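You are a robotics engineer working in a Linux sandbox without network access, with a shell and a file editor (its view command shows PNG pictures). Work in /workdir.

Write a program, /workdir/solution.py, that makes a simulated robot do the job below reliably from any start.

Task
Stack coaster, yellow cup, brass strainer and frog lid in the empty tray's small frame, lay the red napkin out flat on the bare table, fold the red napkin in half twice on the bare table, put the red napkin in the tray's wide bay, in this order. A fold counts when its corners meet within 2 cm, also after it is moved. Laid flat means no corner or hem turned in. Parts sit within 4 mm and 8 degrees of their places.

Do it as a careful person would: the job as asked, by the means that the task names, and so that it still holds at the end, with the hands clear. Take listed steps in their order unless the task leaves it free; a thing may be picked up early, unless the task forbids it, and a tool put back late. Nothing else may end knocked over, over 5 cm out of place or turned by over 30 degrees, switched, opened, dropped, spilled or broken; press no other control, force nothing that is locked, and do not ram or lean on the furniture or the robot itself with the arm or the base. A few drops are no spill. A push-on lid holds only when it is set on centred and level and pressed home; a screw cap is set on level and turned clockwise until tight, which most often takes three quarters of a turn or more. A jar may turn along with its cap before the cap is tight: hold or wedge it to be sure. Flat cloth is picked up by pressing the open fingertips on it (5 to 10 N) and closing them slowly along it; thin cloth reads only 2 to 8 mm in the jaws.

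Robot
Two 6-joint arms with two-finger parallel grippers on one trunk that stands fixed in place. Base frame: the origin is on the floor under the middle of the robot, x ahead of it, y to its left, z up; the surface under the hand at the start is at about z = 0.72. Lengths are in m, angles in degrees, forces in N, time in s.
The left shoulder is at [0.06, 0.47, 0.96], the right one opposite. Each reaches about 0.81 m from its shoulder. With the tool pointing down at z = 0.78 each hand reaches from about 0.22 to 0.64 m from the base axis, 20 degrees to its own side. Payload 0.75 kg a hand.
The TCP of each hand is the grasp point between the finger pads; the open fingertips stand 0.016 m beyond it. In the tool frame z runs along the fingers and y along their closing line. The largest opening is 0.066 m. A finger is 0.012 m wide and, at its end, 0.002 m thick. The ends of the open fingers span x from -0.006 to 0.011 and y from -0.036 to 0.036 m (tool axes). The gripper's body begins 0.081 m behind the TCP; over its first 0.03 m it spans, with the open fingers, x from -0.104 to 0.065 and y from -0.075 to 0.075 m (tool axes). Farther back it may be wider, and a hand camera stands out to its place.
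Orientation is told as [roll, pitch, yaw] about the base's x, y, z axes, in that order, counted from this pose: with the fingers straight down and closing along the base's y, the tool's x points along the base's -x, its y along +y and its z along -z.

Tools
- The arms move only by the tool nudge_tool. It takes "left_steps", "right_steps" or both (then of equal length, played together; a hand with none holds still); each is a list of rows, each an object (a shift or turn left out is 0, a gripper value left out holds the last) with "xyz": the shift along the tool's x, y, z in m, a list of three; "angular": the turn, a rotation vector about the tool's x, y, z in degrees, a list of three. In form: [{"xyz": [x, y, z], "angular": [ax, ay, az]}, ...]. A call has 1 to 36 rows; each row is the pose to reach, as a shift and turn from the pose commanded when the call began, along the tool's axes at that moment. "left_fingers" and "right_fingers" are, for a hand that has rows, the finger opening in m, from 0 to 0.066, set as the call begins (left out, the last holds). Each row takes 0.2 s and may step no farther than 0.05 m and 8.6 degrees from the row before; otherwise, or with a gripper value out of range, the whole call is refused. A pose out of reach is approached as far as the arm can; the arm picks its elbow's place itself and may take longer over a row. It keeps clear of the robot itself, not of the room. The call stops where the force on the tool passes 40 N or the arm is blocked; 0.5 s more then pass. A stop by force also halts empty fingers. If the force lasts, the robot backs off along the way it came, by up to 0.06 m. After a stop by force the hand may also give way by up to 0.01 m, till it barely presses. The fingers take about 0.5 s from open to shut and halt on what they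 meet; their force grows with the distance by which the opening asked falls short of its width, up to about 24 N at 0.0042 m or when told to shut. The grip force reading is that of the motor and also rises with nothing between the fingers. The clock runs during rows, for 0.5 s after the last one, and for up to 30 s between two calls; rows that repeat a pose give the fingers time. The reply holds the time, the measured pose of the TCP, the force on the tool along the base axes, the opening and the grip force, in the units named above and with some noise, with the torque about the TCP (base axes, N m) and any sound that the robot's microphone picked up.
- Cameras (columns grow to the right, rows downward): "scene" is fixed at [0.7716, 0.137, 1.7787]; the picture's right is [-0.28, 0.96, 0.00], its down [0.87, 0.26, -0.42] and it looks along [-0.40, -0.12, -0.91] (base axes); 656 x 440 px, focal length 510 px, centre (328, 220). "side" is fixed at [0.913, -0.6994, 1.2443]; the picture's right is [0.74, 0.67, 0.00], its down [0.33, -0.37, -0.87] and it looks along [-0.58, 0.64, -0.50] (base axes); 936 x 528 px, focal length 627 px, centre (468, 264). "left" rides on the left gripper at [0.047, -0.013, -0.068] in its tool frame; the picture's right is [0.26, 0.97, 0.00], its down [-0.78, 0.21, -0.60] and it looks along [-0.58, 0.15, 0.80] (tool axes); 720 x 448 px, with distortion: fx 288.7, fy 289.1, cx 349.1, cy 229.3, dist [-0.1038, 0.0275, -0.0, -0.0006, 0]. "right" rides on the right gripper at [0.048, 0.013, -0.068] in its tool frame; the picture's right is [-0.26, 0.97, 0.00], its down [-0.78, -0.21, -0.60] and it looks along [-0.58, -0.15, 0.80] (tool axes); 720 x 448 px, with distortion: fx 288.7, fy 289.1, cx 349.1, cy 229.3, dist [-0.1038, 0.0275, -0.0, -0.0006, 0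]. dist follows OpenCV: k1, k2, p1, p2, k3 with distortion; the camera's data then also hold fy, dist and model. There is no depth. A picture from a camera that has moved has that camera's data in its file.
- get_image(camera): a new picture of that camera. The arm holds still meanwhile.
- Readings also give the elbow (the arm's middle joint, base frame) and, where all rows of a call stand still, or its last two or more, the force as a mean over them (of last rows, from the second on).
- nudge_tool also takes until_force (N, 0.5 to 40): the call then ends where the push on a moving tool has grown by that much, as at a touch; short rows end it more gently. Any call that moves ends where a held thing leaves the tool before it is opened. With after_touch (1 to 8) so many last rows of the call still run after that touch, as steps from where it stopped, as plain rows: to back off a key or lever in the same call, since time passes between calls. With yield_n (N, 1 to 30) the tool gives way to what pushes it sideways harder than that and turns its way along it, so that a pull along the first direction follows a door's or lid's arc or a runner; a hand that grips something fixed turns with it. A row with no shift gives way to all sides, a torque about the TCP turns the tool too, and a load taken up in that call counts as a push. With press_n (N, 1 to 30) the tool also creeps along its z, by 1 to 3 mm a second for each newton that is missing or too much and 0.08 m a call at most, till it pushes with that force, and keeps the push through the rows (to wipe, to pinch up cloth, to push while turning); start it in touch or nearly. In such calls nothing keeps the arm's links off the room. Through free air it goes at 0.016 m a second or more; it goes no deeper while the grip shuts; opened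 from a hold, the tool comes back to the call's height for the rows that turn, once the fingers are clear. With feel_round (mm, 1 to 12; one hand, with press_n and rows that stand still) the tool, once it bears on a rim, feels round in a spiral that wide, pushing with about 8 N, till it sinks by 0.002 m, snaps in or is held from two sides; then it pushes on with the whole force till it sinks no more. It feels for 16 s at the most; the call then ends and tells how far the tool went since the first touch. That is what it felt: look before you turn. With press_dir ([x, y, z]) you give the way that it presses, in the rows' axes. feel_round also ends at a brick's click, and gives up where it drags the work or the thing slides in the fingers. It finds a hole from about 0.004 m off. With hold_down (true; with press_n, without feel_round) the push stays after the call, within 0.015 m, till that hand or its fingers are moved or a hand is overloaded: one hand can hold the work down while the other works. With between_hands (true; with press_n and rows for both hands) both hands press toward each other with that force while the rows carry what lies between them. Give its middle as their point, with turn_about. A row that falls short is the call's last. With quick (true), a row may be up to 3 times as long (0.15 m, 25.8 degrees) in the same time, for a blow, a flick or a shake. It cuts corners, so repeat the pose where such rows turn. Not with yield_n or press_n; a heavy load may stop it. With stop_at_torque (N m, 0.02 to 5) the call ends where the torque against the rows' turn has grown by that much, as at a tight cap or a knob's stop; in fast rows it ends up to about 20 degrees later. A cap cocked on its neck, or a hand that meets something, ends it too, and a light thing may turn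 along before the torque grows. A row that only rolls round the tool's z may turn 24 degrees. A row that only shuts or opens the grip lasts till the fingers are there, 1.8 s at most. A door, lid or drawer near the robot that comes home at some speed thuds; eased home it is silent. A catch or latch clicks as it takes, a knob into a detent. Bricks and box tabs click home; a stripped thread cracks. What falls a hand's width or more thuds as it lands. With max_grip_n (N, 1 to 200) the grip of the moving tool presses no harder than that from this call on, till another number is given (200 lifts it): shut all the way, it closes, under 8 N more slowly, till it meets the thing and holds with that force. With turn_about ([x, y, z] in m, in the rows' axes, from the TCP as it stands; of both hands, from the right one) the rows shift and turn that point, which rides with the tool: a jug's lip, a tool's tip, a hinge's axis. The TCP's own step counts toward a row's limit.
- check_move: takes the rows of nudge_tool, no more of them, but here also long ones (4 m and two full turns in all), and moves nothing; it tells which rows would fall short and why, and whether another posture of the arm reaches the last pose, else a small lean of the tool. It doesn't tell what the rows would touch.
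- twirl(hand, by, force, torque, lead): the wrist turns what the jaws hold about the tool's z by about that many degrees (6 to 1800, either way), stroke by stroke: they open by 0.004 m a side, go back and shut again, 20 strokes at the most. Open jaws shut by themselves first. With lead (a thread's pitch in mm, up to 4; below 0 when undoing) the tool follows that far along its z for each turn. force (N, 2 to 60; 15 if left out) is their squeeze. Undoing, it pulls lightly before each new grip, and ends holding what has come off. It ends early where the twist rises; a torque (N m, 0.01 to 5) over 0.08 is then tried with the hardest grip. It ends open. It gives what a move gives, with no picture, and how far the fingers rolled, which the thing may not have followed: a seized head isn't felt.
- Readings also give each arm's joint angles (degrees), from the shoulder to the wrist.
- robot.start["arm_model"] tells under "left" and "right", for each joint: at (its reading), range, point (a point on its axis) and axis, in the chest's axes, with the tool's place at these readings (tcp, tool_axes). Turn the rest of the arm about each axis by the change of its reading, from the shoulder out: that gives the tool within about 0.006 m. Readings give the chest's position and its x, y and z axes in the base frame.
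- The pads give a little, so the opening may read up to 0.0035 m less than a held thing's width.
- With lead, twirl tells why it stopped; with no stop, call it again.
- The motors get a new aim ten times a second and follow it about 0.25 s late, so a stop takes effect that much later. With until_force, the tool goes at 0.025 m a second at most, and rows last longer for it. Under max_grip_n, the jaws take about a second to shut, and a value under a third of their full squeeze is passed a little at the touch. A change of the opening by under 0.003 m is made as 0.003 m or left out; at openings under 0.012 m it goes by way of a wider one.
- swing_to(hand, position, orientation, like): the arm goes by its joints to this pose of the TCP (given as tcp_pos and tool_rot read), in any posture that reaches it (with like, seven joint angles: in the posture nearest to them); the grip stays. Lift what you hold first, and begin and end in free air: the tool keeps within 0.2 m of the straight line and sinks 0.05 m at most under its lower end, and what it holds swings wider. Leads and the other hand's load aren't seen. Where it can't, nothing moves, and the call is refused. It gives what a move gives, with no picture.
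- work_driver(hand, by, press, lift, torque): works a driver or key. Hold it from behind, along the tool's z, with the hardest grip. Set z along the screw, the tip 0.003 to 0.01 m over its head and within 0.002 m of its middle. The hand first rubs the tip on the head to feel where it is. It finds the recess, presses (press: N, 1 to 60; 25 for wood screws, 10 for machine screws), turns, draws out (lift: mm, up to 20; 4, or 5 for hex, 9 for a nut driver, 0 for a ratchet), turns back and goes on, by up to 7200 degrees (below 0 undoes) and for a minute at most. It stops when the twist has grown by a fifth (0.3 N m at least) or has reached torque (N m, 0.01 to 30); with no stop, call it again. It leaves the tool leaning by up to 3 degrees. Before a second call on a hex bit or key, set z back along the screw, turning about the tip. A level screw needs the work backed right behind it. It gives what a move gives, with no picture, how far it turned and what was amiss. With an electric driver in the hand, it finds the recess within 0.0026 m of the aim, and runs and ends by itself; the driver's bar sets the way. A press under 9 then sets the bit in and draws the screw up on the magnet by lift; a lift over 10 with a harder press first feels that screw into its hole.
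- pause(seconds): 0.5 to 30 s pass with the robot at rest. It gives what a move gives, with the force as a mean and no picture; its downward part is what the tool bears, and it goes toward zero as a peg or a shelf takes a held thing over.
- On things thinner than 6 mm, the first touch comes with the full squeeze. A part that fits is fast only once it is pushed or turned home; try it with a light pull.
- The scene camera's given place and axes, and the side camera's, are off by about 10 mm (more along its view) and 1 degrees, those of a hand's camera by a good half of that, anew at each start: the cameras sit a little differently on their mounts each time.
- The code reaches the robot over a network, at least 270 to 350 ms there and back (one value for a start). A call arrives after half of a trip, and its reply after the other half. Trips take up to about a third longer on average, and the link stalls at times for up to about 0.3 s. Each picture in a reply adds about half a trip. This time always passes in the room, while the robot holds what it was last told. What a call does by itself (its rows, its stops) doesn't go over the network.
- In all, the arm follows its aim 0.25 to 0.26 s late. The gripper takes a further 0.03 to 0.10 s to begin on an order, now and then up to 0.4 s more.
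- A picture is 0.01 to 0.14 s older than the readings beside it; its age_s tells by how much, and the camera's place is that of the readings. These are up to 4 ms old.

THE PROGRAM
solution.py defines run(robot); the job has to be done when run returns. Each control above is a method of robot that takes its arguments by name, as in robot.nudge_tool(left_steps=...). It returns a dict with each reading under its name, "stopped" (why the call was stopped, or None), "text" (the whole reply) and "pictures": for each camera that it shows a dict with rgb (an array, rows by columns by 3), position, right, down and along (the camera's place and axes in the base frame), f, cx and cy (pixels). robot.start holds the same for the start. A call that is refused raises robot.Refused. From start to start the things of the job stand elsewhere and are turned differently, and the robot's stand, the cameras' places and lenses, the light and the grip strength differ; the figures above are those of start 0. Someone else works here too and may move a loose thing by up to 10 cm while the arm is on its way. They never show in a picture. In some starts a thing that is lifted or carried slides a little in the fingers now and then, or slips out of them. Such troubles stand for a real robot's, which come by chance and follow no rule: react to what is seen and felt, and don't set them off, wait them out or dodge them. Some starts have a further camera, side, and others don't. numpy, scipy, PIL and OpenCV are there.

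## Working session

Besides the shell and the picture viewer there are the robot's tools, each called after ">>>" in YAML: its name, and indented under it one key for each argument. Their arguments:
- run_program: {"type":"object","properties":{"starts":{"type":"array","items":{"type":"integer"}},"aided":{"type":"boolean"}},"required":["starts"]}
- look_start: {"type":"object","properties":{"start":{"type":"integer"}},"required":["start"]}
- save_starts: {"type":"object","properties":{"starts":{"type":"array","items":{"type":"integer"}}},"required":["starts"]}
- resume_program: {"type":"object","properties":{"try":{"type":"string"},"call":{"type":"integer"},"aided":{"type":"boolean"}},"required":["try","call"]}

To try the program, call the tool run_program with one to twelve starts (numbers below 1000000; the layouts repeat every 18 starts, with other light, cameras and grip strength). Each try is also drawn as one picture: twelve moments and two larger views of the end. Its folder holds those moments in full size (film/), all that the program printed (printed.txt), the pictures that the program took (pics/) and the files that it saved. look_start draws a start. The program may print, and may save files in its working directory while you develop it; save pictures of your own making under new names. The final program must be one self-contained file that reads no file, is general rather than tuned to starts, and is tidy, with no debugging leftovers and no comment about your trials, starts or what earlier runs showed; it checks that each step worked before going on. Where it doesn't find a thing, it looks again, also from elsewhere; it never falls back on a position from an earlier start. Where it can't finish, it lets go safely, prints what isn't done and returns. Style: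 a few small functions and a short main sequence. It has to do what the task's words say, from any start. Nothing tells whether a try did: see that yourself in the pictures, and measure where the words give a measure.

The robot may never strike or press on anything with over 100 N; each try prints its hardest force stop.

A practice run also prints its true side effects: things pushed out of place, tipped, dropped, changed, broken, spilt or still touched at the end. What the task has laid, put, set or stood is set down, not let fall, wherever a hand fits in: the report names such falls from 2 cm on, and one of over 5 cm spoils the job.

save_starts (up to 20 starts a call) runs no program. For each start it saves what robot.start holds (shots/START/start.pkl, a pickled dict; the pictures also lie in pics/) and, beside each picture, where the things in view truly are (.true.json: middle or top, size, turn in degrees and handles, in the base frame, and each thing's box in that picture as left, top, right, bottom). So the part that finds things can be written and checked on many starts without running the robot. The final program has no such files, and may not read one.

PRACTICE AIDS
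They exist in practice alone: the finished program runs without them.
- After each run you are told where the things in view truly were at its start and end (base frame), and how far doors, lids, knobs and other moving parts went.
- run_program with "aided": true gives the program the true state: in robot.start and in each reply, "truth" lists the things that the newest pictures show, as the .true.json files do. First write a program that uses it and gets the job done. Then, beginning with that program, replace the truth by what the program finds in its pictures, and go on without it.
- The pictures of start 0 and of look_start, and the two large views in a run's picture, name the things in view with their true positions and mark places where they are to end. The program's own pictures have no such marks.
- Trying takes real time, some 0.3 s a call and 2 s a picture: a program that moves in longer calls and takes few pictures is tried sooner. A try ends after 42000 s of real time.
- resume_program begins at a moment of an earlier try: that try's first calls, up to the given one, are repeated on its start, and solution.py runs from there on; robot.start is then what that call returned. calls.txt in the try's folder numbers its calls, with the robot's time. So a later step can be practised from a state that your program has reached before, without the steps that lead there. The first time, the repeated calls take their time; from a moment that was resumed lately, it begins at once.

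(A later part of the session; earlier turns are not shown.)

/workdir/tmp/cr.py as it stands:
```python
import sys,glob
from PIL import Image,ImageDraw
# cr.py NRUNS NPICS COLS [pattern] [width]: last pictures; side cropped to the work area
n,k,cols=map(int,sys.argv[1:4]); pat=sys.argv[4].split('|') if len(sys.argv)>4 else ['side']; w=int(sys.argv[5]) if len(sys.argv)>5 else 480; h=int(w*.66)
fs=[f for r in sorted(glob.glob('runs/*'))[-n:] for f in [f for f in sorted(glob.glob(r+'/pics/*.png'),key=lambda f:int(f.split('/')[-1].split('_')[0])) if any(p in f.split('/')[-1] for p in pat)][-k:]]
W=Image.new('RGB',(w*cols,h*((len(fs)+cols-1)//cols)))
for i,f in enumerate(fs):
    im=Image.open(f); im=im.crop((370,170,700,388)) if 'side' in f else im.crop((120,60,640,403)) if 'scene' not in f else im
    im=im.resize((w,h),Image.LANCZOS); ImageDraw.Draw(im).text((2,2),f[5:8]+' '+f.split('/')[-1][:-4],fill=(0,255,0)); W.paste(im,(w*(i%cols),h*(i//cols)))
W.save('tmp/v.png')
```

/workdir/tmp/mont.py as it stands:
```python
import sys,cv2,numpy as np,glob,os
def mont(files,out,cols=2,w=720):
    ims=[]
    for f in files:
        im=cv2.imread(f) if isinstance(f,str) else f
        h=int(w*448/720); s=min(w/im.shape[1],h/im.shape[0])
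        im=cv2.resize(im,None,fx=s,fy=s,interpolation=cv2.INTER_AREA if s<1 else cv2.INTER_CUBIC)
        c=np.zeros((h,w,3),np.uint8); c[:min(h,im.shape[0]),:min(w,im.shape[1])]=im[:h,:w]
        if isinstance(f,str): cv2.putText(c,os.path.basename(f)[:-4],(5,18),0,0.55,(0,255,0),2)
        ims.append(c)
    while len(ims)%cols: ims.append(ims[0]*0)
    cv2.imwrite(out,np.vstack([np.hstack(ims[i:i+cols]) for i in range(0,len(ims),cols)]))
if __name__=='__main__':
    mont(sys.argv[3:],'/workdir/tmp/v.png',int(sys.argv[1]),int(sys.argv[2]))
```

```bash
cd /workdir; cat dev/hooks.py; ls runs | tail -20; cat v2.sh r.sh
```

```text
# ---- dev hooks
import re, pickle, os, time, builtins, traceback
np.set_printoptions(precision=4,suppress=True,linewidth=200)
T0=time.time(); LOGF=open('dev.txt','w')
def log(*a):
    print(*a,file=LOGF); LOGF.flush()
class Spy:
    def __init__(s,robot):
        s.r=robot; s.start=robot.start; s.Refused=robot.Refused; s.n=0; s.T={}; s.last=robot.start; s.see(robot.start); s.pics=[]
    def see(s,r):
        for t in r.get('truth',[]) or []: s.T[t['name']]=t
    def nudge_tool(s,**k):
        s.n+=1; r=s.r.nudge_tool(**k); s.see(r); s.last=r
        hs=[h for h in ('left','right') if h+'_steps' in k]
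        log(f"#{s.n} t={r['t']} rt={time.time()-T0:.0f}",len(k[hs[0]+'_steps']),{a:b for a,b in k.items() if 'steps' not in a},*[f"{h[0]}:{r[h+'_tcp_pos']}{r[h+'_tool_rot']} F{r[h+'_force']} w{r[h+'_grip_width']}" for h in hs],r['stopped'] or '',[l for l in r['text'].split('\n') if not re.match(r't:|(left|right)_(tcp_pos|tool_rot|force|torque|grip_width|grip_force|joint angles|elbow):|chest |stops so|\w+ joints allow',l)] or '')
        return r
    def get_image(s,**k):
        s.n+=1; r=s.r.get_image(**k); s.see(r); log(f'#{s.n} pic',k)
        s.pics.append((s.n,k['camera'],{a:b for a,b in s.last.items() if a not in('pictures','arm_model')},{a:b for a,b in r['pictures'][k['camera']].items() if a!='rgb'},r.get('truth')))
        return r
    def __getattr__(s,a):
        def f(**k):
            s.n+=1; r=getattr(s.r,a)(**k); log(f'#{s.n}',a,r['text'][:300] if a=='check_move' else ''); return r
        return f
def load_cal(rig,run):
    for arm in rig.arms:
        p=pickle.load(open(f'/workdir/{run}/p2_{arm.side}.pkl','rb'))[0]
        arm.error=np.r_[p[:6],p[18:21],p[6:12]]
        arm.error[4]+=p[16]*0.0
def nap(R,*cams):
    for c in cams or ['scene']: R.get_image(camera=c)
    t=R.T['red napkin']; log('NAP',t['own_corners'],t['lies_open'],t['top_z']); return np.array(t['own_corners'])
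JL=[]
_move=Rig.move
def _spy_move(self,*st,**k):
    pre={a:(a.joints.copy(),a.play.copy()) for a in st[0]}; ok=_move(self,*st,**k)
    for a,g in st[-1].items():
        log('   miss',a.side[0],((a.tip-g[:3,3])*1000).round(1))
    return ok
Rig.move=_spy_move
def devrig(robot,run='runs/003_start0',start=0):
    R=Spy(robot)
    if 'arm_model' not in R.start:
        log('no arm model'); R.start=dict(R.start); R.start['arm_model']=pickle.load(open(f'/workdir/shots/{start}/start.pkl','rb'))['arm_model']
    rig=Rig(R)
    if run: load_cal(rig,run)
    import glob,json
    T={t['name']:t for f in glob.glob(f'/workdir/shots/{start}/pics/*.true.json') for t in json.load(open(f))['things']}
    t=np.array(T['guest tray']['centre']); d=T['bamboo dish']; room=rig.room
    room.put('tray',t,[.095,.14,.008]); room.put('stack',[t[0],t[1]-.0915,.775],[.026,.026,.055])
    room.put('dish',d['centre'],[.086,.086,.011],d['yaw']); room.put('crate',[t[0]+.115+.2,t[1]+.04+.2,.875],[.2,.2,.155])
    return R,rig
def diag(c,i):
    d=unit(unit((c[i-1]-c[i])*[1,1,0])+unit((c[(i+1)%4]-c[i])*[1,1,0])); return d
def sides(c): return (norm((c-np.roll(c,-1,0))[:,:2])*1000).round(), (norm((c-np.roll(c,2,0))[:2,:2])*1000).round()
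def hview(R,arm): return View(R.get_image(camera=arm.side)['pictures'][arm.side],arm)
def redpts(v,h=.002):
    t=v.tints-v.mount.wood; m=((t[...,0]-t[...,1]>.3)&(v.rgb[...,0]>50)&(t[...,1]<.05)).astype(np.uint8); m=cv2.morphologyEx(m,cv2.MORPH_OPEN,np.ones((3,3)))
    cs=cv2.findContours(m,cv2.RETR_EXTERNAL,cv2.CHAIN_APPROX_NONE)[0]
    return v.ground(max(cs,key=cv2.contourArea)[:,0],h)
def popq():
    L=open('/workdir/dev/q.txt').read().strip().split('\n'); open('/workdir/dev/q.txt','w').write('\n'.join(L[1:])+'\n'); log('RES Q',L[0]); return eval(L[0])
EDGE=.011; FLOOR={'left':.0005,'right':.005}
def cpose(p,yaw,lean):
    g=hand_pose(np.zeros(3),yaw,lean); return shifted(g,np.array(p)-apply(g,[EDGE,0,0]))
def spose(a,corner,yaw,lean,bite,z=0):
    for le in np.arange(lean,61,2.):
        inn=min(.017,.003/np.tan(np.radians(max(le,1))))
        g=cpose(at_height(np.array([corner[0],corner[1],0])+toward(yaw)*(bite-inn),FLOOR[a.side]+z),yaw,le)
        if norm(apply(g,[0,0,-.216])-a.shoulder)<.572: return g
    log('RES FAR',a.side,corner,yaw,z); return g
def up(G,z): return {a:shifted(g,UP*z) for a,g in G.items()}
def dsweep(R,rig,G,w=.05,press=6,pic=False,**k):
    rig.move(up(G,.06),up(G,.02),grip=w); rig.move(up(G,-.001),speed=.05,free=False)
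    for a,g in G.items():
        d0=(a.tip-g[:3,3])*1000
        rig.press(a,press,3); d1=(a.tip-g[:3,3])*1000
        if pic: R.get_image(camera=a.side)
        rig.press(a,press,2,0)
        log('RES sweep',a.side,d0.round(),d1.round(),((a.tip-g[:3,3])*1000).round(),'w',a.width)
        if pic: R.get_image(camera=a.side)
    return all(a.width>.0006 for a in G)
def pair(rig,mid,psi,half,z,lean,bite=.023,spread=45):
    """poses that put the held corners at mid +- half across heading psi"""
    mid=np.array([mid[0],mid[1],0]); le=lean if np.ndim(lean) else (lean,lean)
    return {a:spose(a,mid+s*half*toward(psi+90),psi-s*spread,l,bite,z) for a,s,l in zip(rig.arms,(1,-1),le)}
def seecorner(R,a,guess,yaw,h=.004,r=.05):
    P=redpts(hview(R,a),h); P=P[norm((P-guess)[:,:2])<r]; p=P[np.argmin(P@toward(yaw))]; log('RES see',a.side,((p-guess)*1000).round()[:2]); return p
def scenepts(R):
    return redpts(View(R.get_image(camera='scene')['pictures']['scene'],Stand()))
def span(rig): return norm(rig.left.tip-rig.right.tip)
def rpose(a,p,yaw,lean):
    """nearest pose in reach"""
    best=None
    for dy in (0,10,-10,20,-20,30,-30,40,-40):
        for le in np.arange(lean,50,3.):
            g=hand_pose(p,yaw+dy,le)
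            if norm(apply(g,[0,0,-.216])-a.shoulder)<.57:
                cost=abs(dy)+1.2*(le-lean)
                if best is None or cost<best[0]: best=(cost,g)
                break
    if best is None: log('RES FAR',a.side,p); return g
    return best[1]
def tips(rig,mid,psi,half,z,lean,spread=45):
    return {a:rpose(a,at_height(np.array([*mid[:2],0])+s*half*toward(psi+90),z+FLOOR[a.side]),psi-s*spread,lean) for a,s in zip(rig.arms,(1,-1))}
def spread4(c): return (max(norm(a-b) for a in c for b in c)*1000).round(), ((c-c.mean(0))*1000).round().tolist()
def tilted(tip,yaw,to,tilt):
    """heading yaw, fingers tilted toward heading `to`"""
    return frame(turn(-toward(to+90)*np.radians(tilt))@hand_pose(tip,yaw)[:3,:3],tip)
def mm(v): return (np.asarray(v)*1000).round().astype(int).tolist()
def loc(v,psi): return mm(np.asarray(v)@level([0,0,0],psi)[:3,:3])
def show(P):
    z=P[:3,2]; return f"hd{heading(P[:3,1])-90:.0f} t{np.degrees(np.arccos(min(1,-z[2]))):.0f}>{heading(z):.0f}"
_ease=Rig.ease
def _spy_ease(self,st,*a,**k):
    e,w=_ease(self,st,*a,**k); log('RES STRAIN' if w>.003 else '   ease',round(w*1000,1),[show(p) for p in e[-1].values()]); return e,w
Rig.ease=_spy_ease
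def rolled(a,low,h,tilt,w,cam=1):
    """lower fingertip at low, pointing toward heading h"""
    v=toward(h)*np.cos(np.radians(tilt))+UP*np.sin(np.radians(tilt))
    return tilted(np.array(low)+v*(w/2+.002),h+90*cam,h,tilt)
NAMES={'guest tray':TRAY,'bamboo dish':DISH,'wooden coaster':COASTER,'yellow guest cup':CUP,'brass strainer':STRAINER,'frog lid':LID}

TN={v:k for k,v in NAMES.items()}; SPY=[]
def tfoot(th):
    t=SPY[0].T.get(TN[th]); return np.array([*t['centre'][:2],t['foot_top_z'][0]]) if t else np.full(3,np.nan)
def trel(th):
    """true foot relative to the true seat"""
    t=SPY[0].T.get(TN[th]); return mm(tfoot(th)-tfoot(TRAY)-[0,-.094,SEAT[th]]),t.get('tilt'),round(wrap(t['yaw']+90,180),1) if th is COASTER else ''
def wrapfn(name,after):
    f=globals()[name]
    def g(*a,**k):
        try: r=f(*a,**k)
        except Trouble as e: log('RES',name,'Trouble',e); raise
        try: after(r,*a,**k)
        except Exception: log('RES hookerr',traceback.format_exc()[-300:])
        return r
    globals()[name]=g
def dump(R): pickle.dump(({k:v for k,v in R.start.items() if k!='pictures'},R.pics),open('log.pkl','wb'))
112_start12
112_start16
112_start17
112_start2
112_start3
112_start4
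112_start5
112_start6
112_start8
112_start9
113_start0
114_start0
115_start0
116_start0
117_start17
118_start10
119_start0
120_start17
121_start0
122_start0
#!/bin/sh
# v2.sh NRUNS NSIDE : RES lines, last scene picture and last side pictures of each run
cd /workdir; date; R=$(ls runs | tail -$1); for r in $R; do echo $r; grep RES runs/$r/dev.txt | grep -v "overview\|  close"| cut -c1-200; done
python3 tmp/sc.py x "$R" "-1" none 300; python3 - $2 $R <<'P'
import sys,glob
from PIL import Image
k=int(sys.argv[1]); R=sys.argv[2:]; a=Image.open('tmp/v.png'); W=Image.new('RGB',(300+360*k,300*len(R)))
for i,r in enumerate(R):
    W.paste(a.crop((300*(i%6),300*(i//6),300*(i%6)+300,300*(i//6)+300)),(0,300*i))
    fs=sorted(glob.glob(f'runs/{r}/pics/*_side.png'),key=lambda f:int(f.split('/')[-1].split('_')[0]))[-k:] if k else []
    for j,f in enumerate(fs): W.paste(Image.open(f).crop((300,90,660,390)),(300+360*j,300*i))
W.save('tmp/v.png')
P
#!/bin/sh
cd /workdir; for r in $(ls -d runs/* | tail -$1); do echo $r; grep -E "^RES|Error|Trouble|blocked|out of reach" $r/dev.txt $r/printed.txt -h | cut -c1-240; done; python3 tmp/cr.py "$@"
```

```bash
cd /workdir && for r in runs/12[0-2]*; do echo == $r; grep -h RES $r/printed.txt $r/dev.txt 2>/dev/null | cut -c1-330 | sort -u | head -20; done; cat dev/q.txt
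```

```text
== runs/120_start17
RES  close [('l', 0, [0, -2, 1], -72), ('r', 1, [0, 2, 2], 47)]
RES  overview area 0.0395 tips [(1, [1, 3], 43), (1, [3, 1], 47), (1, [3, 1], 47), (2, [-4, 0], 128), (3, [1, -5], -102), (3, [-40, 17], -152), (0, [1, -7], -68)] (0.56, 0.752)
RES  overview area 0.0687 tips [(1, [5, 4], 43), (2, [-4, -2], 128), (3, [-1, -4], -125), (3, [-1, -4], -125), (0, [1, -4], -52)] (0.94, 0.735)
RES  sweep True [('l', 0.0016, 'hd-68 t5>112', [-1, 0, 0], [[5, 1, -18]]), ('r', 0.002, 'hd43 t10>43', [-6, 10, 0], [[19, 4, -1]])]
RES Q dict(force='227.4')
RES flat True [263. 273. 276. 256.] [377. 378.] (0.94, 0.735) [15, 2, 1, 4]
RES spread (array([256., 268., 276., 250.]), array([366., 376.])) (0.91, 0.744)
== runs/121_start0
RES  overview area 0.028 tips [(2, [2, 2], 42), (2, [66, -2], 124), (2, [80, -9], 78), (3, [-8, -2], 106), (0, [-3, 3], 140), (0, [-8, 39], -133), (0, [-69, 74], -133), (0, [-69, 74], -133), (1, [2, -7], -40)] (0.4, 0.757)
RES Q dict(pick=(0.005,.04))
RES a [[-12, 38, -84], [-44, -52, -149], [65, -31, -145], [20, 29, -65]]
RES b [[30, 5, -87], [-39, 50, -149], [-29, -64, -145], [23, -24, -63]]
RES c 0.142 [[46, 15, -75], [-133, 86, -75], [-139, -85, -75], [41, -16, -57]]
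RES d [[228, -3, 1], [7, 82, 1], [7, -89, 1], [190, -46, 27]]
RES pinch 0.0046 [0, 2, -4]
== runs/122_start0
RES  overview area 0.022 tips [(2, [4, -2], 23), (3, [-5, -2], 120), (0, [53, -27], -163), (1, [19, 11], -77), (1, [19, 11], -77), (1, [19, 11], -77), (1, [19, 11], -77)] (0.32, 0.771)
RES Q dict(pick=(0.005,.015),H=.22)
RES a [[-40, 77, -99], [-34, -21, -107], [70, -54, -77], [25, 52, -61]]
RES b [[77, 30, -104], [-20, 35, -109], [-62, -69, -80], [49, -19, -61]]
RES c 0.099 [[2, 38, -29], [-101, 45, -28], [-129, -61, -33], [13, -60, -33]]
RES d [[204, 36, 1], [77, 48, 6], [28, -52, 1], [233, -60, 9]]
RES pinch 0.0041 [1, 2, -5]
```

```bash
cd /workdir && ls runs/121_start0 runs/121_start0/pics | head -40; python3 tmp/sc.py x "121_start0 122_start0 120_start17" "-1" none 450; cat tmp/sc.py
```

```text
runs/121_start0:
calls.txt
dev.txt
film
film.png
log.pkl
pics
printed.txt
solution.py

runs/121_start0/pics:
165_side.json
165_side.png
167_side.json
167_side.png
170_side.json
170_side.png
175_scene.json
175_scene.png
176_side.json
176_side.png
# sc.py RUN "starts" "indices of scene pictures after the tag" [tag]: rectified scene pictures
import sys,glob,re,pickle,json
import numpy as np,cv2
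from PIL import Image,ImageDraw
run=sys.argv[1]; starts=sys.argv[2].split(); idx=[int(x) for x in sys.argv[3].split()]; tag=sys.argv[4] if len(sys.argv)>4 else 'stacked'
S=int(sys.argv[5]) if len(sys.argv)>5 else 300
cols=len(starts) if len(idx)>1 or len(starts)<7 else 6
tiles=[]
for j in idx:
  for s in starts:
    d=glob.glob(f'runs/{run}_start{s}')[0] if '_' not in s else f'runs/{s}'
    t=open(d+'/dev.txt').read(); k='RES state '+tag
    t=t[t.index(k):] if k in t else t
    n=len(re.findall(r"pic \{'camera': 'scene'",t)); fs=sorted(glob.glob(d+'/pics/*_scene.png'),key=lambda f:int(f.split('/')[-1].split('_')[0]))[-n:] if n else []
    if j>=len(fs) or -j>len(fs): tiles.append(Image.new('RGB',(S,S))); continue
    f=fs[j]; c=json.load(open(f[:-4]+'.json')); im=np.array(Image.open(f).convert('RGB'))
    R=np.array([c['right'],c['down'],c['along']]); 
    def pr(p): q=(p-c['position'])@R.T; return (q[...,:2]/q[...,2:]*c['f']+[c['cx'],c['cy']]).astype(np.float32)
    x,y=np.meshgrid(np.linspace(.8,.15,130),np.linspace(.4,-.55,190),indexing='ij'); P=np.dstack([x,y,0*x+.722]); px=pr(P); a=cv2.remap(im,px[...,0],px[...,1],1).astype(float)
    lg=np.log(a+8); m=cv2.morphologyEx(((lg[...,0]-2*lg[...,1]+lg[...,2])>.55).astype(np.uint8),cv2.MORPH_OPEN,np.ones((3,3)))>0
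    mid=(P[m].min(0)+P[m].max(0))/2 if m.any() else np.array([.4,0,.72])
    x,y=np.meshgrid(np.linspace(.23,-.23,S),np.linspace(.23,-.23,S),indexing='ij'); px=pr(np.dstack([x+mid[0],y+mid[1],0*x+.722]))
    o=Image.fromarray(cv2.remap(im,px[...,0],px[...,1],cv2.INTER_CUBIC)); ImageDraw.Draw(o).text((2,2),f'{s} {j}',fill=(0,255,0)); tiles.append(o)
W=Image.new('RGB',(S*cols,S*((len(tiles)+cols-1)//cols)))
for i,o in enumerate(tiles): W.paste(o,(S*(i%cols),S*(i//cols)))
W.save('tmp/v.png')
```

View /workdir/tmp/v.png

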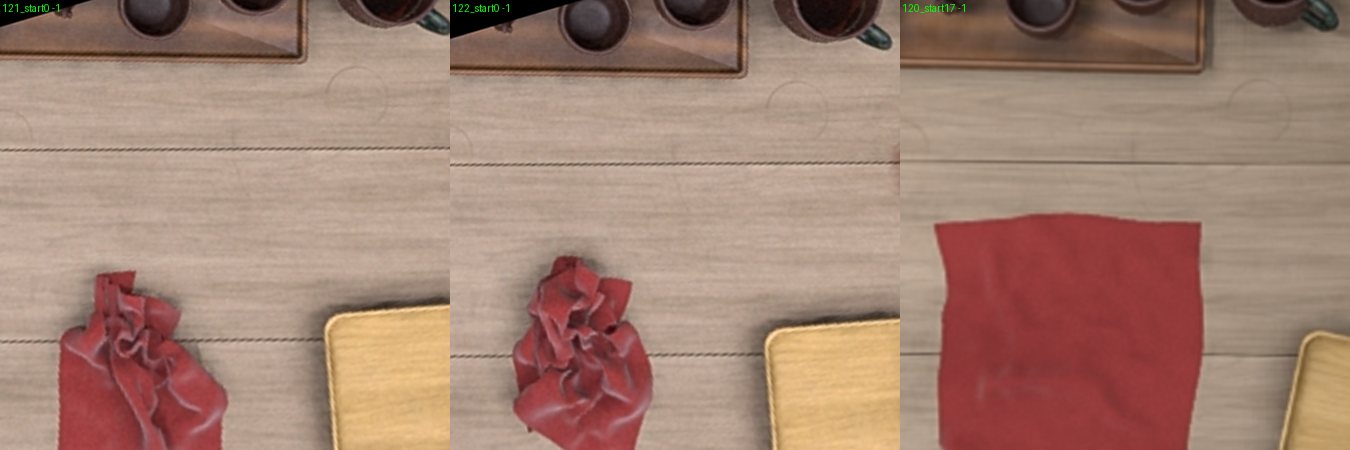

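```bash
cd /workdir && grep -n -E "^#|RES|ease" runs/112_start16/dev.txt | sed -n 38,90p | cut -c1-260
```

```text
54:#29 pic {'camera': 'right'}
55:   ease 0.0 ['hd70 t0>0']
56:#30 t=93.8 rt=88 22 {'right_fingers': 0.066} r:[0.1576, -0.22, 0.9866][1.0, 0.6, 65.6] F[1.2, 2.0, -3.9] w0.0661  
58:   ease 0.0 ['hd-1 t40>-1']
59:#31 t=97.0 rt=90 11 {'left_fingers': 0.066} l:[0.4205, 0.2139, 0.8103][-0.7, -41.0, -1.8] F[1.4, -1.0, 3.4] w0.0661  
61:#32 pic {'camera': 'left'}
62:   ease 0.0 ['hd-1 t40>-1']
63:#33 t=99.5 rt=92 6 {'left_fingers': 0.066} l:[0.4967, 0.2102, 0.7711][-0.1, -41.0, -3.4] F[-5.4, 4.0, 4.3] w0.0661  
65:#34 pic {'camera': 'left'}
66:#35 t=101.2 rt=94 1 {} l:[0.4977, 0.2132, 0.7678][0.1, -41.2, -3.3] F[1.9, -1.0, 3.3] w0.0661  
68:#36 t=102.6 rt=95 3 {} l:[0.4981, 0.214, 0.7494][-0.1, -41.2, -2.4] F[-4.3, 3.8, 3.8] w0.0661  
70:#37 t=104.1 rt=96 2 {} l:[0.4982, 0.2122, 0.7444][0.1, -41.6, -3.4] F[-3.8, 1.8, 3.7] w0.0661  
72:#38 t=105.5 rt=98 1 {'max_grip_n': 22, 'left_fingers': 0.0} l:[0.4977, 0.2115, 0.7434][-0.1, -41.4, -3.3] F[-1.5, 1.6, 3.4] w0.0536  ['left_mean force: [-3.48, 2.33, 3.7]', 'right_mean force: [1.08, 1.95, -2.14]']
73:#39 t=106.9 rt=101 3 {} l:[0.4977, 0.2125, 0.766][0.7, -41.5, -4.3] F[5.6, -5.3, -7.0] w0.0536  
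75:   ease 2.8 ['hd-177 t42>-128']
76:#40 t=113.7 rt=109 27 {} l:[0.443, 0.2038, 0.7736][-4.3, -4.3, 67.7] F[9.6, -5.8, -2.5] w0.0534  
77:#41 t=120.1 rt=121 27 {} l:[0.3698, 0.1901, 0.7729][17.5, -7.3, 147.2] F[-4.2, 2.8, 3.3] w0.0534  
78:#42 t=122.5 rt=124 8 {} l:[0.3275, 0.184, 0.771][34.4, -22.8, 166.4] F[1.8, -1.4, 1.5] w0.0534  
80:#43 t=123.8 rt=125 8 {} l:[0.3303, 0.1835, 0.7725][30.3, -25.2, 167.8] F[-6.8, 4.7, 1.7] w0.0534  ['left hand out of reach, approached as far as the arm can: row 2 (row 2: joint 6 at its end (1 is at the shoulder); short by 0.002 m and 3.0 degrees)']
82:#44 pic {'camera': 'left'}
83:#45 t=125.4 rt=127 7 {} l:[0.3313, 0.1835, 0.772][30.1, -25.2, 167.4] F[-5.1, 3.3, 1.3] w0.0534  ['left hand out of reach, approached as far as the arm can: row 1 (row 1: joint 6 at its end (1 is at the shoulder); short by 0.006 m and 3.0 degrees)']
85:#46 pic {'camera': 'left'}
86:#47 t=127.1 rt=130 7 {} l:[0.3317, 0.184, 0.7714][29.9, -25.1, 166.8] F[-6.2, 3.4, 2.3] w0.0534  ['left hand out of reach, approached as far as the arm can: row 1 (row 1: joint 6 at its end (1 is at the shoulder); short by 0.006 m and 3.0 degrees)']
88:#48 t=128.2 rt=131 7 {} l:[0.3324, 0.1842, 0.771][29.6, -24.8, 166.2] F[-6.5, 3.7, 3.0] w0.0534  ['left hand out of reach, approached as far as the arm can: row 1 (row 1: joint 6 at its end (1 is at the shoulder); short by 0.006 m and 3.0 degrees)']
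90:#49 t=129.4 rt=132 7 {} l:[0.3334, 0.1839, 0.77][29.2, -24.6, 165.7] F[-7.0, 4.4, 2.8] w0.0534  ['left hand out of reach, approached as far as the arm can: row 1 (row 1: joint 6 at its end (1 is at the shoulder); short by 0.005 m and 3.0 degrees)']
92:#50 t=130.6 rt=133 1 {'left_fingers': 0.0614} l:[0.3335, 0.1835, 0.7695][29.4, -24.9, 165.4] F[-7.0, 3.9, 2.9] w0.0612  ['left_mean force: [-6.87, 3.52, 2.7]', 'right_mean force: [0.73, 1.39, -0.84]']
93:#51 t=132.1 rt=134 3 {} l:[0.3347, 0.1825, 0.7821][29.8, -24.3, 164.5] F[7.0, -4.5, -5.9] w0.0612  ['left hand out of reach, approached as far as the arm can: row 3 (row 3: joint 6 at its end (1 is at the shoulder); short by 0.009 m and 1.0 degrees)']
95:#52 t=133.7 rt=135 2 {'left_fingers': 0.066} l:[0.3363, 0.1829, 0.7926][30.5, -23.2, 164.0] F[7.6, -4.7, -5.3] w0.0661  ['left hand out of reach, approached as far as the arm can: row 1 (row 1: joint 6 at its end (1 is at the shoulder); short by 0.012 m and
97:   ease 0.2 ['hd-92 t0>32']
98:#53 t=140.1 rt=139 27 {} l:[0.3405, 0.1826, 0.8181][7.6, 17.6, 73.3] F[7.4, -5.1, -3.7] w0.0661  
99:#54 t=146.3 rt=143 27 {} l:[0.3415, 0.185, 0.834][-8.2, 5.3, -26.3] F[-5.2, 4.7, -0.6] w0.0661  
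100:#55 t=151.0 rt=146 19 {} l:[0.3403, 0.1856, 0.8453][3.1, 2.3, -91.7] F[4.3, -5.2, -2.6] w0.0661  
102:#56 pic {'camera': 'left'}
103:   ease 0.0 ['hd-12 t0>0']
104:#57 t=156.1 rt=150 18 {} l:[0.3248, 0.1751, 0.8371][2.5, -1.3, -12.6] F[2.0, -0.2, 1.7] w0.0661  
106:#58 pic {'camera': 'left'}
107:   ease 0.0 ['hd-3 t5>-3']
108:#59 t=158.8 rt=153 6 {'left_fingers': 0.066} l:[0.3132, 0.16, 0.8458][1.8, -7.1, -2.9] F[1.3, -2.3, 2.7] w0.0661  
110:#60 pic {'camera': 'left'}
111:   ease 0.0 ['hd-3 t5>-3']
112:#61 t=161.5 rt=155 6 {'left_fingers': 0.066} l:[0.3348, 0.1665, 0.7781][1.9, -6.5, -3.3] F[-4.3, 6.4, 2.7] w0.0661  
114:#62 pic {'camera': 'left'}
115:#63 t=163.0 rt=157 1 {} l:[0.3345, 0.1638, 0.7728][2.0, -6.5, -3.2] F[-4.9, 5.3, 3.0] w0.0661  
117:#64 t=164.6 rt=158 3 {} l:[0.3338, 0.1624, 0.7537][1.3, -6.6, -4.1] F[1.8, -2.2, 3.3] w0.0661  
119:#65 t=166.0 rt=159 2 {} l:[0.336, 0.16, 0.7527][1.4, -6.8, -4.2] F[-8.3, 8.2, 12.3] w0.0655  
121:#66 t=167.4 rt=160 3 {'left_fingers': 0.066} l:[0.3381, 0.1604, 0.7777][1.2, -6.9, -3.8] F[0.4, -0.7, -5.9] w0.0661  
123:   ease 0.0 ['hd-70 t0>0']
124:#67 t=172.7 rt=163 22 {'left_fingers': 0.066} l:[0.1655, 0.2185, 0.9881][3.8, 0.1, -69.0] F[2.9, -7.5, 1.2] w0.0661  
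126:#68 pic {'camera': 'scene'}
127:   ease 0.0 ['hd-5 t5>-5']
128:#69 t=178.6 rt=168 20 {'left_fingers': 0.066} l:[0.3028, 0.1731, 0.8439][2.2, -6.5, -5.1] F[0.3, -0.4, 3.1] w0.0661  
130:#70 pic {'camera': 'left'}
131:   ease 0.0 ['hd-5 t5>-5']
```

```bash
cd /workdir && for s in 2 8; do echo == $s; grep -n -B3 -A3 -E "force|blocked" runs/112_start$s/dev.txt | grep -E "^[0-9]+.#|RES" | cut -c1-250 | head -12; done; echo == 9; tail -22 runs/112_start9/dev.txt | cut -c1-220; cat tmp/t.py tmp/lib.py
```

```text
== 2
55-#25 pic {'camera': 'left'}
56-#26 t=65.1 rt=76 11 {'left_fingers': 0.0} l:[0.7278, 0.3002, 0.7524][8.6, -37.8, -17.6] F[-12.4, 2.0, 4.1] w0.0  
58:#27 t=66.8 rt=77 4 {'press_n': 4, 'press_dir': [0.6263970989086713, -0.06835872437581053, 0.7765009718477576]} l:[0.7314, 0.2997, 0.7523][8.7, -38.6, -17.8] F[-8.2, 1.9, 6.6] w0.0  ['left_mean force: [-12.07, 3.9, 6.73]', 'right_mean force: [5.75,
59-#28 t=70.9 rt=84 16 {'press_n': 4, 'press_dir': [0.6373299031738315, -0.06795163384952695, 0.7675891934997618]} l:[0.6555, 0.2679, 0.7516][3.3, -32.6, -17.0] F[12.5, -1.8, 7.0] w0.0  
85-#41 t=98.9 rt=107 2 {} l:[0.6545, 0.2629, 0.7393][2.1, -23.7, -42.2] F[-12.9, 4.1, 4.5] w0.0659  
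87:#42 t=101.1 rt=109 1 {'max_grip_n': 22, 'left_fingers': 0.0} l:[0.6553, 0.2623, 0.7398][2.2, -23.9, -42.1] F[-11.6, 3.1, 3.8] w0.0532  ['left_mean force: [-9.77, 3.12, 3.23]', 'right_mean force: [1.12, 2.29, -0.53]']
88-#43 t=102.6 rt=111 3 {} l:[0.6524, 0.2626, 0.7549][1.9, -23.2, -41.9] F[15.3, -4.7, -7.2] w0.0532  
110-#55 t=123.0 rt=136 2 {} l:[0.4871, 0.2744, 0.7504][-0.1, -27.4, 176.9] F[-13.9, 5.9, 8.3] w0.0532  
112:#56 t=124.3 rt=137 1 {'left_fingers': 0.0612} l:[0.4884, 0.2731, 0.7488][0.1, -27.1, 176.9] F[-1.7, 0.4, 3.2] w0.0612  ['left_mean force: [-1.54, 0.9, 3.83]', 'right_mean force: [0.57, 1.15, 0.11]']
113-#57 t=125.8 rt=138 3 {} l:[0.4857, 0.2728, 0.7633][-0.3, -28.0, 177.0] F[12.8, -4.4, -6.0] w0.0612  
115-#58 t=127.0 rt=138 2 {'left_fingers': 0.066} l:[0.4865, 0.2727, 0.7934][-0.2, -27.6, 177.0] F[3.5, -0.9, -5.1] w0.0659  
138-#70 t=153.6 rt=156 1 {} l:[0.662, 0.1678, 0.7667][3.6, -39.3, -41.9] F[2.1, -1.2, 3.1] w0.0659  
== 8
70-#37 t=106.8 rt=98 2 {} l:[0.6499, 0.251, 0.7359][-2.3, -43.2, 33.4] F[2.0, -1.9, 2.4] w0.0659  
72:#38 t=108.2 rt=99 1 {'max_grip_n': 22, 'left_fingers': 0.0} l:[0.6502, 0.2512, 0.7354][-2.3, -43.2, 33.5] F[-2.2, 1.3, 4.3] w0.0539  ['left_mean force: [-5.47, 3.25, 4.22]', 'right_mean force: [1.54, 2.33, -1.55]']
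73-#39 t=109.6 rt=102 3 {} l:[0.6483, 0.2521, 0.7517][-1.5, -42.6, 32.9] F[13.0, -8.0, -9.3] w0.0539  
112-#59 t=133.7 rt=129 3 {} l:[0.3822, 0.2355, 0.7467][-2.3, -46.0, -3.6] F[-5.1, 2.8, 10.2] w0.0538  
114:#60 t=134.9 rt=131 1 {'left_fingers': 0.0618} l:[0.3832, 0.2348, 0.7468][-2.1, -46.2, -4.0] F[-2.9, 1.3, 3.9] w0.0616  ['left_mean force: [-3.19, 2.18, 6.89]', 'right_mean force: [0.86, 1.17, -0.31]']
115-#61 t=136.4 rt=132 3 {} l:[0.3834, 0.2347, 0.767][-2.3, -46.2, -3.9] F[2.4, -3.2, -8.4] w0.0617  
117-#62 t=137.6 rt=132 2 {'left_fingers': 0.066} l:[0.3828, 0.2352, 0.7966][-2.5, -46.1, -3.7] F[3.2, -3.9, -7.8] w0.0657  
139-#73 t=159.6 rt=150 2 {} l:[0.3907, 0.2301, 0.7507][-1.1, -4.3, 0.6] F[1.8, -0.8, 4.3] w0.0657  
141:#74 t=161.0 rt=151 1 {'max_grip_n': 22, 'left_fingers': 0.0} l:[0.39, 0.2294, 0.7502][-1.3, -4.1, 0.8] F[2.2, -0.9, 5.6] w0.0532  ['left_mean force: [0.93, -0.81, 4.29]', 'right_mean force: [0.63, 0.63, -0.2]']
142-#75 t=162.4 rt=153 3 {} l:[0.3882, 0.2295, 0.7719][-1.6, -3.8, 0.8] F[5.9, -4.7, -7.4] w0.0532  
167-#88 t=176.3 rt=169 2 {} l:[0.3846, 0.2306, 0.7508][-0.4, -0.8, 4.0] F[0.9, -1.7, 4.3] w0.0532  
169:#89 t=177.6 rt=170 1 {'left_fingers': 0.0612} l:[0.3844, 0.2308, 0.7506][-0.4, -0.8, 4.0] F[0.7, -1.2, 2.8] w0.0612  ['left_mean force: [0.49, -0.62, 3.0]', 'right_mean force: [0.29, 0.45, -0.17]']
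== 9
#313 t=617.6 rt=879 11 {} l:[0.3421, -0.0663, 0.7484][-9.5, -4.1, 44.3] F[-4.4, 14.6, 2.8] w0.0016 r:[0.5688, -0.0798, 0.7548][-22.9, -4.6, 136.6] F[-15.3, -7.7, 2.2] w0.0027  
   miss l [ 2.4 -0.4  0.5]
   miss r [-1.2 -1.8  0.2]
#314 t=620.0 rt=883 1 {'left_fingers': 0.045, 'right_fingers': 0.045} l:[0.3437, -0.0659, 0.7485][-9.6, -3.9, 44.6] F[1.9, -3.4, 0.3] w0.0454 r:[0.5756, -0.0877, 0.7553][-23.0, -4.6, 135.5] F[-11.1, -6.8, 3.7] w0.0454  [
   ease 0.0 ['hd43 t13>-34', 'hd-228 t22>60']
#315 t=621.8 rt=885 4 {} l:[0.3274, -0.0714, 0.7908][-9.8, -3.7, 43.2] F[2.2, -5.7, -5.0] w0.0454 r:[0.5802, -0.0964, 0.7994][-22.7, -4.8, 134.3] F[1.9, 1.5, -4.9] w0.0454  
   miss l [-16.6  -5.5  -7.6]
   miss r [ 4.8 -8.6 -5.9]
#316 pic {'camera': 'side'}
RES F1 (bottom, top-bottom) near [3, 2, 1] [0, 6, 12] far [278, 18, 1] [-10, -8, 1] -2
#317 t=623.3 rt=886 1 {} l:[0.3278, -0.0718, 0.7925][-9.9, -3.6, 43.2] F[1.0, -3.0, -5.3] w0.0454 r:[0.5806, -0.0961, 0.8002][-22.8, -4.8, 134.3] F[1.3, 1.1, -4.7] w0.0454  ['left_mean force: [1.26, -3.18, -4.95]', 'righ
RES state once 317
   ease 0.5 ['hd88 t11>88', 'hd-92 t11>-93']
#318 t=629.9 rt=890 27 {'right_fingers': 0.06, 'left_fingers': 0.06} l:[0.4235, 0.0374, 0.8209][-8.7, -12.9, -51.8] F[-7.7, 8.0, 1.0] w0.0603 r:[0.4854, -0.1108, 0.8229][-9.5, -14.9, 103.7] F[10.7, 7.9, -3.2] w0.0605  
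#319 t=633.1 rt=892 11 {'right_fingers': 0.06, 'left_fingers': 0.06} l:[0.461, 0.0756, 0.827][-3.0, -9.9, -90.8] F[-0.5, 0.5, 1.1] w0.0603 r:[0.4493, -0.1142, 0.8282][-3.5, -11.7, 89.9] F[-6.1, -5.2, 0.2] w0.0605  
   miss r [ 1.7 -0.9  2.4]
   miss l [ 1.3 -0.1  4.6]
#320 pic {'camera': 'right'}
#321 pic {'camera': 'left'}
RES fold_again Trouble the folded napkin is not where it was laid
RES Trouble the folded napkin is not where it was laid
#322 pic {'camera': 'side'}
import sys; sys.path.insert(0,'tmp')
from lib import *
import re
def stateof(run,rig,tag='stacked'):
    t=open(run+'/dev.txt').read(); n=int(re.search(f'RES state {tag} (\\d+)',t).group(1)); T=float(re.search(f'#{n} t=([\\d.]+)',t).group(1))
    S=pickle.load(open(glob.glob(f'states/{T:.1f}_*')[0],'rb'))
    for a,e,w in zip((*rig.arms,rig.stand),S['err'],S['woods']): a.error,a.wood=e,w
    for th,p in zip(THINGS,S['poses']): th.put(p)
    rig.room.boxes,rig.room.edge=S['boxes'],S['edge']
if __name__=='__main__':
  run='runs/112_start3'; rig,V,T=loadrun(run); stateof(run,rig)
  vs=[v for v in V if v.mount is rig.right][3:7]; out=[]
  for v in vs:
    x,y=np.meshgrid(np.linspace(.11,-.11,440),np.linspace(.11,-.11,440),indexing='ij'); P=apply(DISH.pose,np.dstack([x,y,0*x+.018])); im=sample(v.rgb,v.project(P)).copy()
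    for k in range(20,440,100): cv2.line(im,(k,0),(k,8),(0,255,0),2); cv2.line(im,(0,k),(8,k),(0,255,0),2)
    out.append(im); print(mm if 0 else '',(v.pose[:3,3]-DISH.place).round(2))
  Image.fromarray(np.hstack(out)).save('tmp/v.png')
import sys; sys.path.insert(0,"/workdir/tmp")
import pickle,sys,json,glob,time
for f in sorted(glob.glob('/workdir/src/*.py')): exec(compile(open(f).read(),f,'exec'))
np.set_printoptions(precision=3,suppress=True,linewidth=200)
def truth(n):
    T={}
    for f in glob.glob(f'/workdir/shots/{n}/pics/*.true.json'):
        for t in json.load(open(f))['things']: T[t['name']]=t
    return T
def startof(n): return pickle.load(open(f'/workdir/shots/{n}/start.pkl','rb'))
def furnish(room,T):
    t=np.array(T['guest tray']['centre']); d=T['bamboo dish']
    room.put('tray',t,[.095,.14,.008]); room.put('stack',[t[0],t[1]-.0915,.775],[.026,.026,.055])
    room.put('dish',d['centre'],[.086,.086,.011],d['yaw']); room.put('crate',[t[0]+.115+.2,t[1]+.04+.2,.875],[.2,.2,.155])
NAMES={'guest tray':TRAY,'bamboo dish':DISH,'wooden coaster':COASTER,'yellow guest cup':CUP,'brass strainer':STRAINER,'frog lid':LID}
def tpose(t):
    return level([*t['centre'][:2],t['foot_top_z'][0] if 'foot_top_z' in t else TABLE],t['yaw']+90)
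def draw(view,things,im=None,s=1):
    im=cv2.resize(view.rgb[...,::-1].copy(),None,fx=s,fy=s,interpolation=cv2.INTER_CUBIC) if im is None else im
    for th in things:
        p=view.project(apply(th.pose,th.hull))
        if np.abs(p).max()<3000: cv2.polylines(im,[cv2.convexHull(((p+.5)*s*16-8).astype(np.int32))],True,(0,255,0),1,cv2.LINE_AA,4)
    return im
from mont import mont
from PIL import Image
class Fake:
    def __init__(s,start): s.start=start
def loadrun(run):
    start,P=pickle.load(open(run+'/log.pkl','rb')); rig=Rig(Fake(start)); V=[]; T={t['name']:t for t in start.get('truth',[])}
    F=sorted([f for f in glob.glob(run+'/pics/*.png') if '/000_' not in f],key=lambda f:int(f.split('/')[-1].split('_')[0]))[-len(P):]
    for (n,cam,last,pic,tr),f in zip(P,F):
        for a in rig.arms: a.note(last)
        T.update({t['name']:t for t in tr or []})
        m=rig.stand if cam=='scene' else getattr(rig,cam,None)
        if m is None: continue
        v=View({**pic,'rgb':np.array(Image.open(f).convert('RGB'))},m,[a for a in rig.arms if a is not m]); v.n=n; v.f=f; v.T=dict(T); V.append(v)
    return rig,V,T
```

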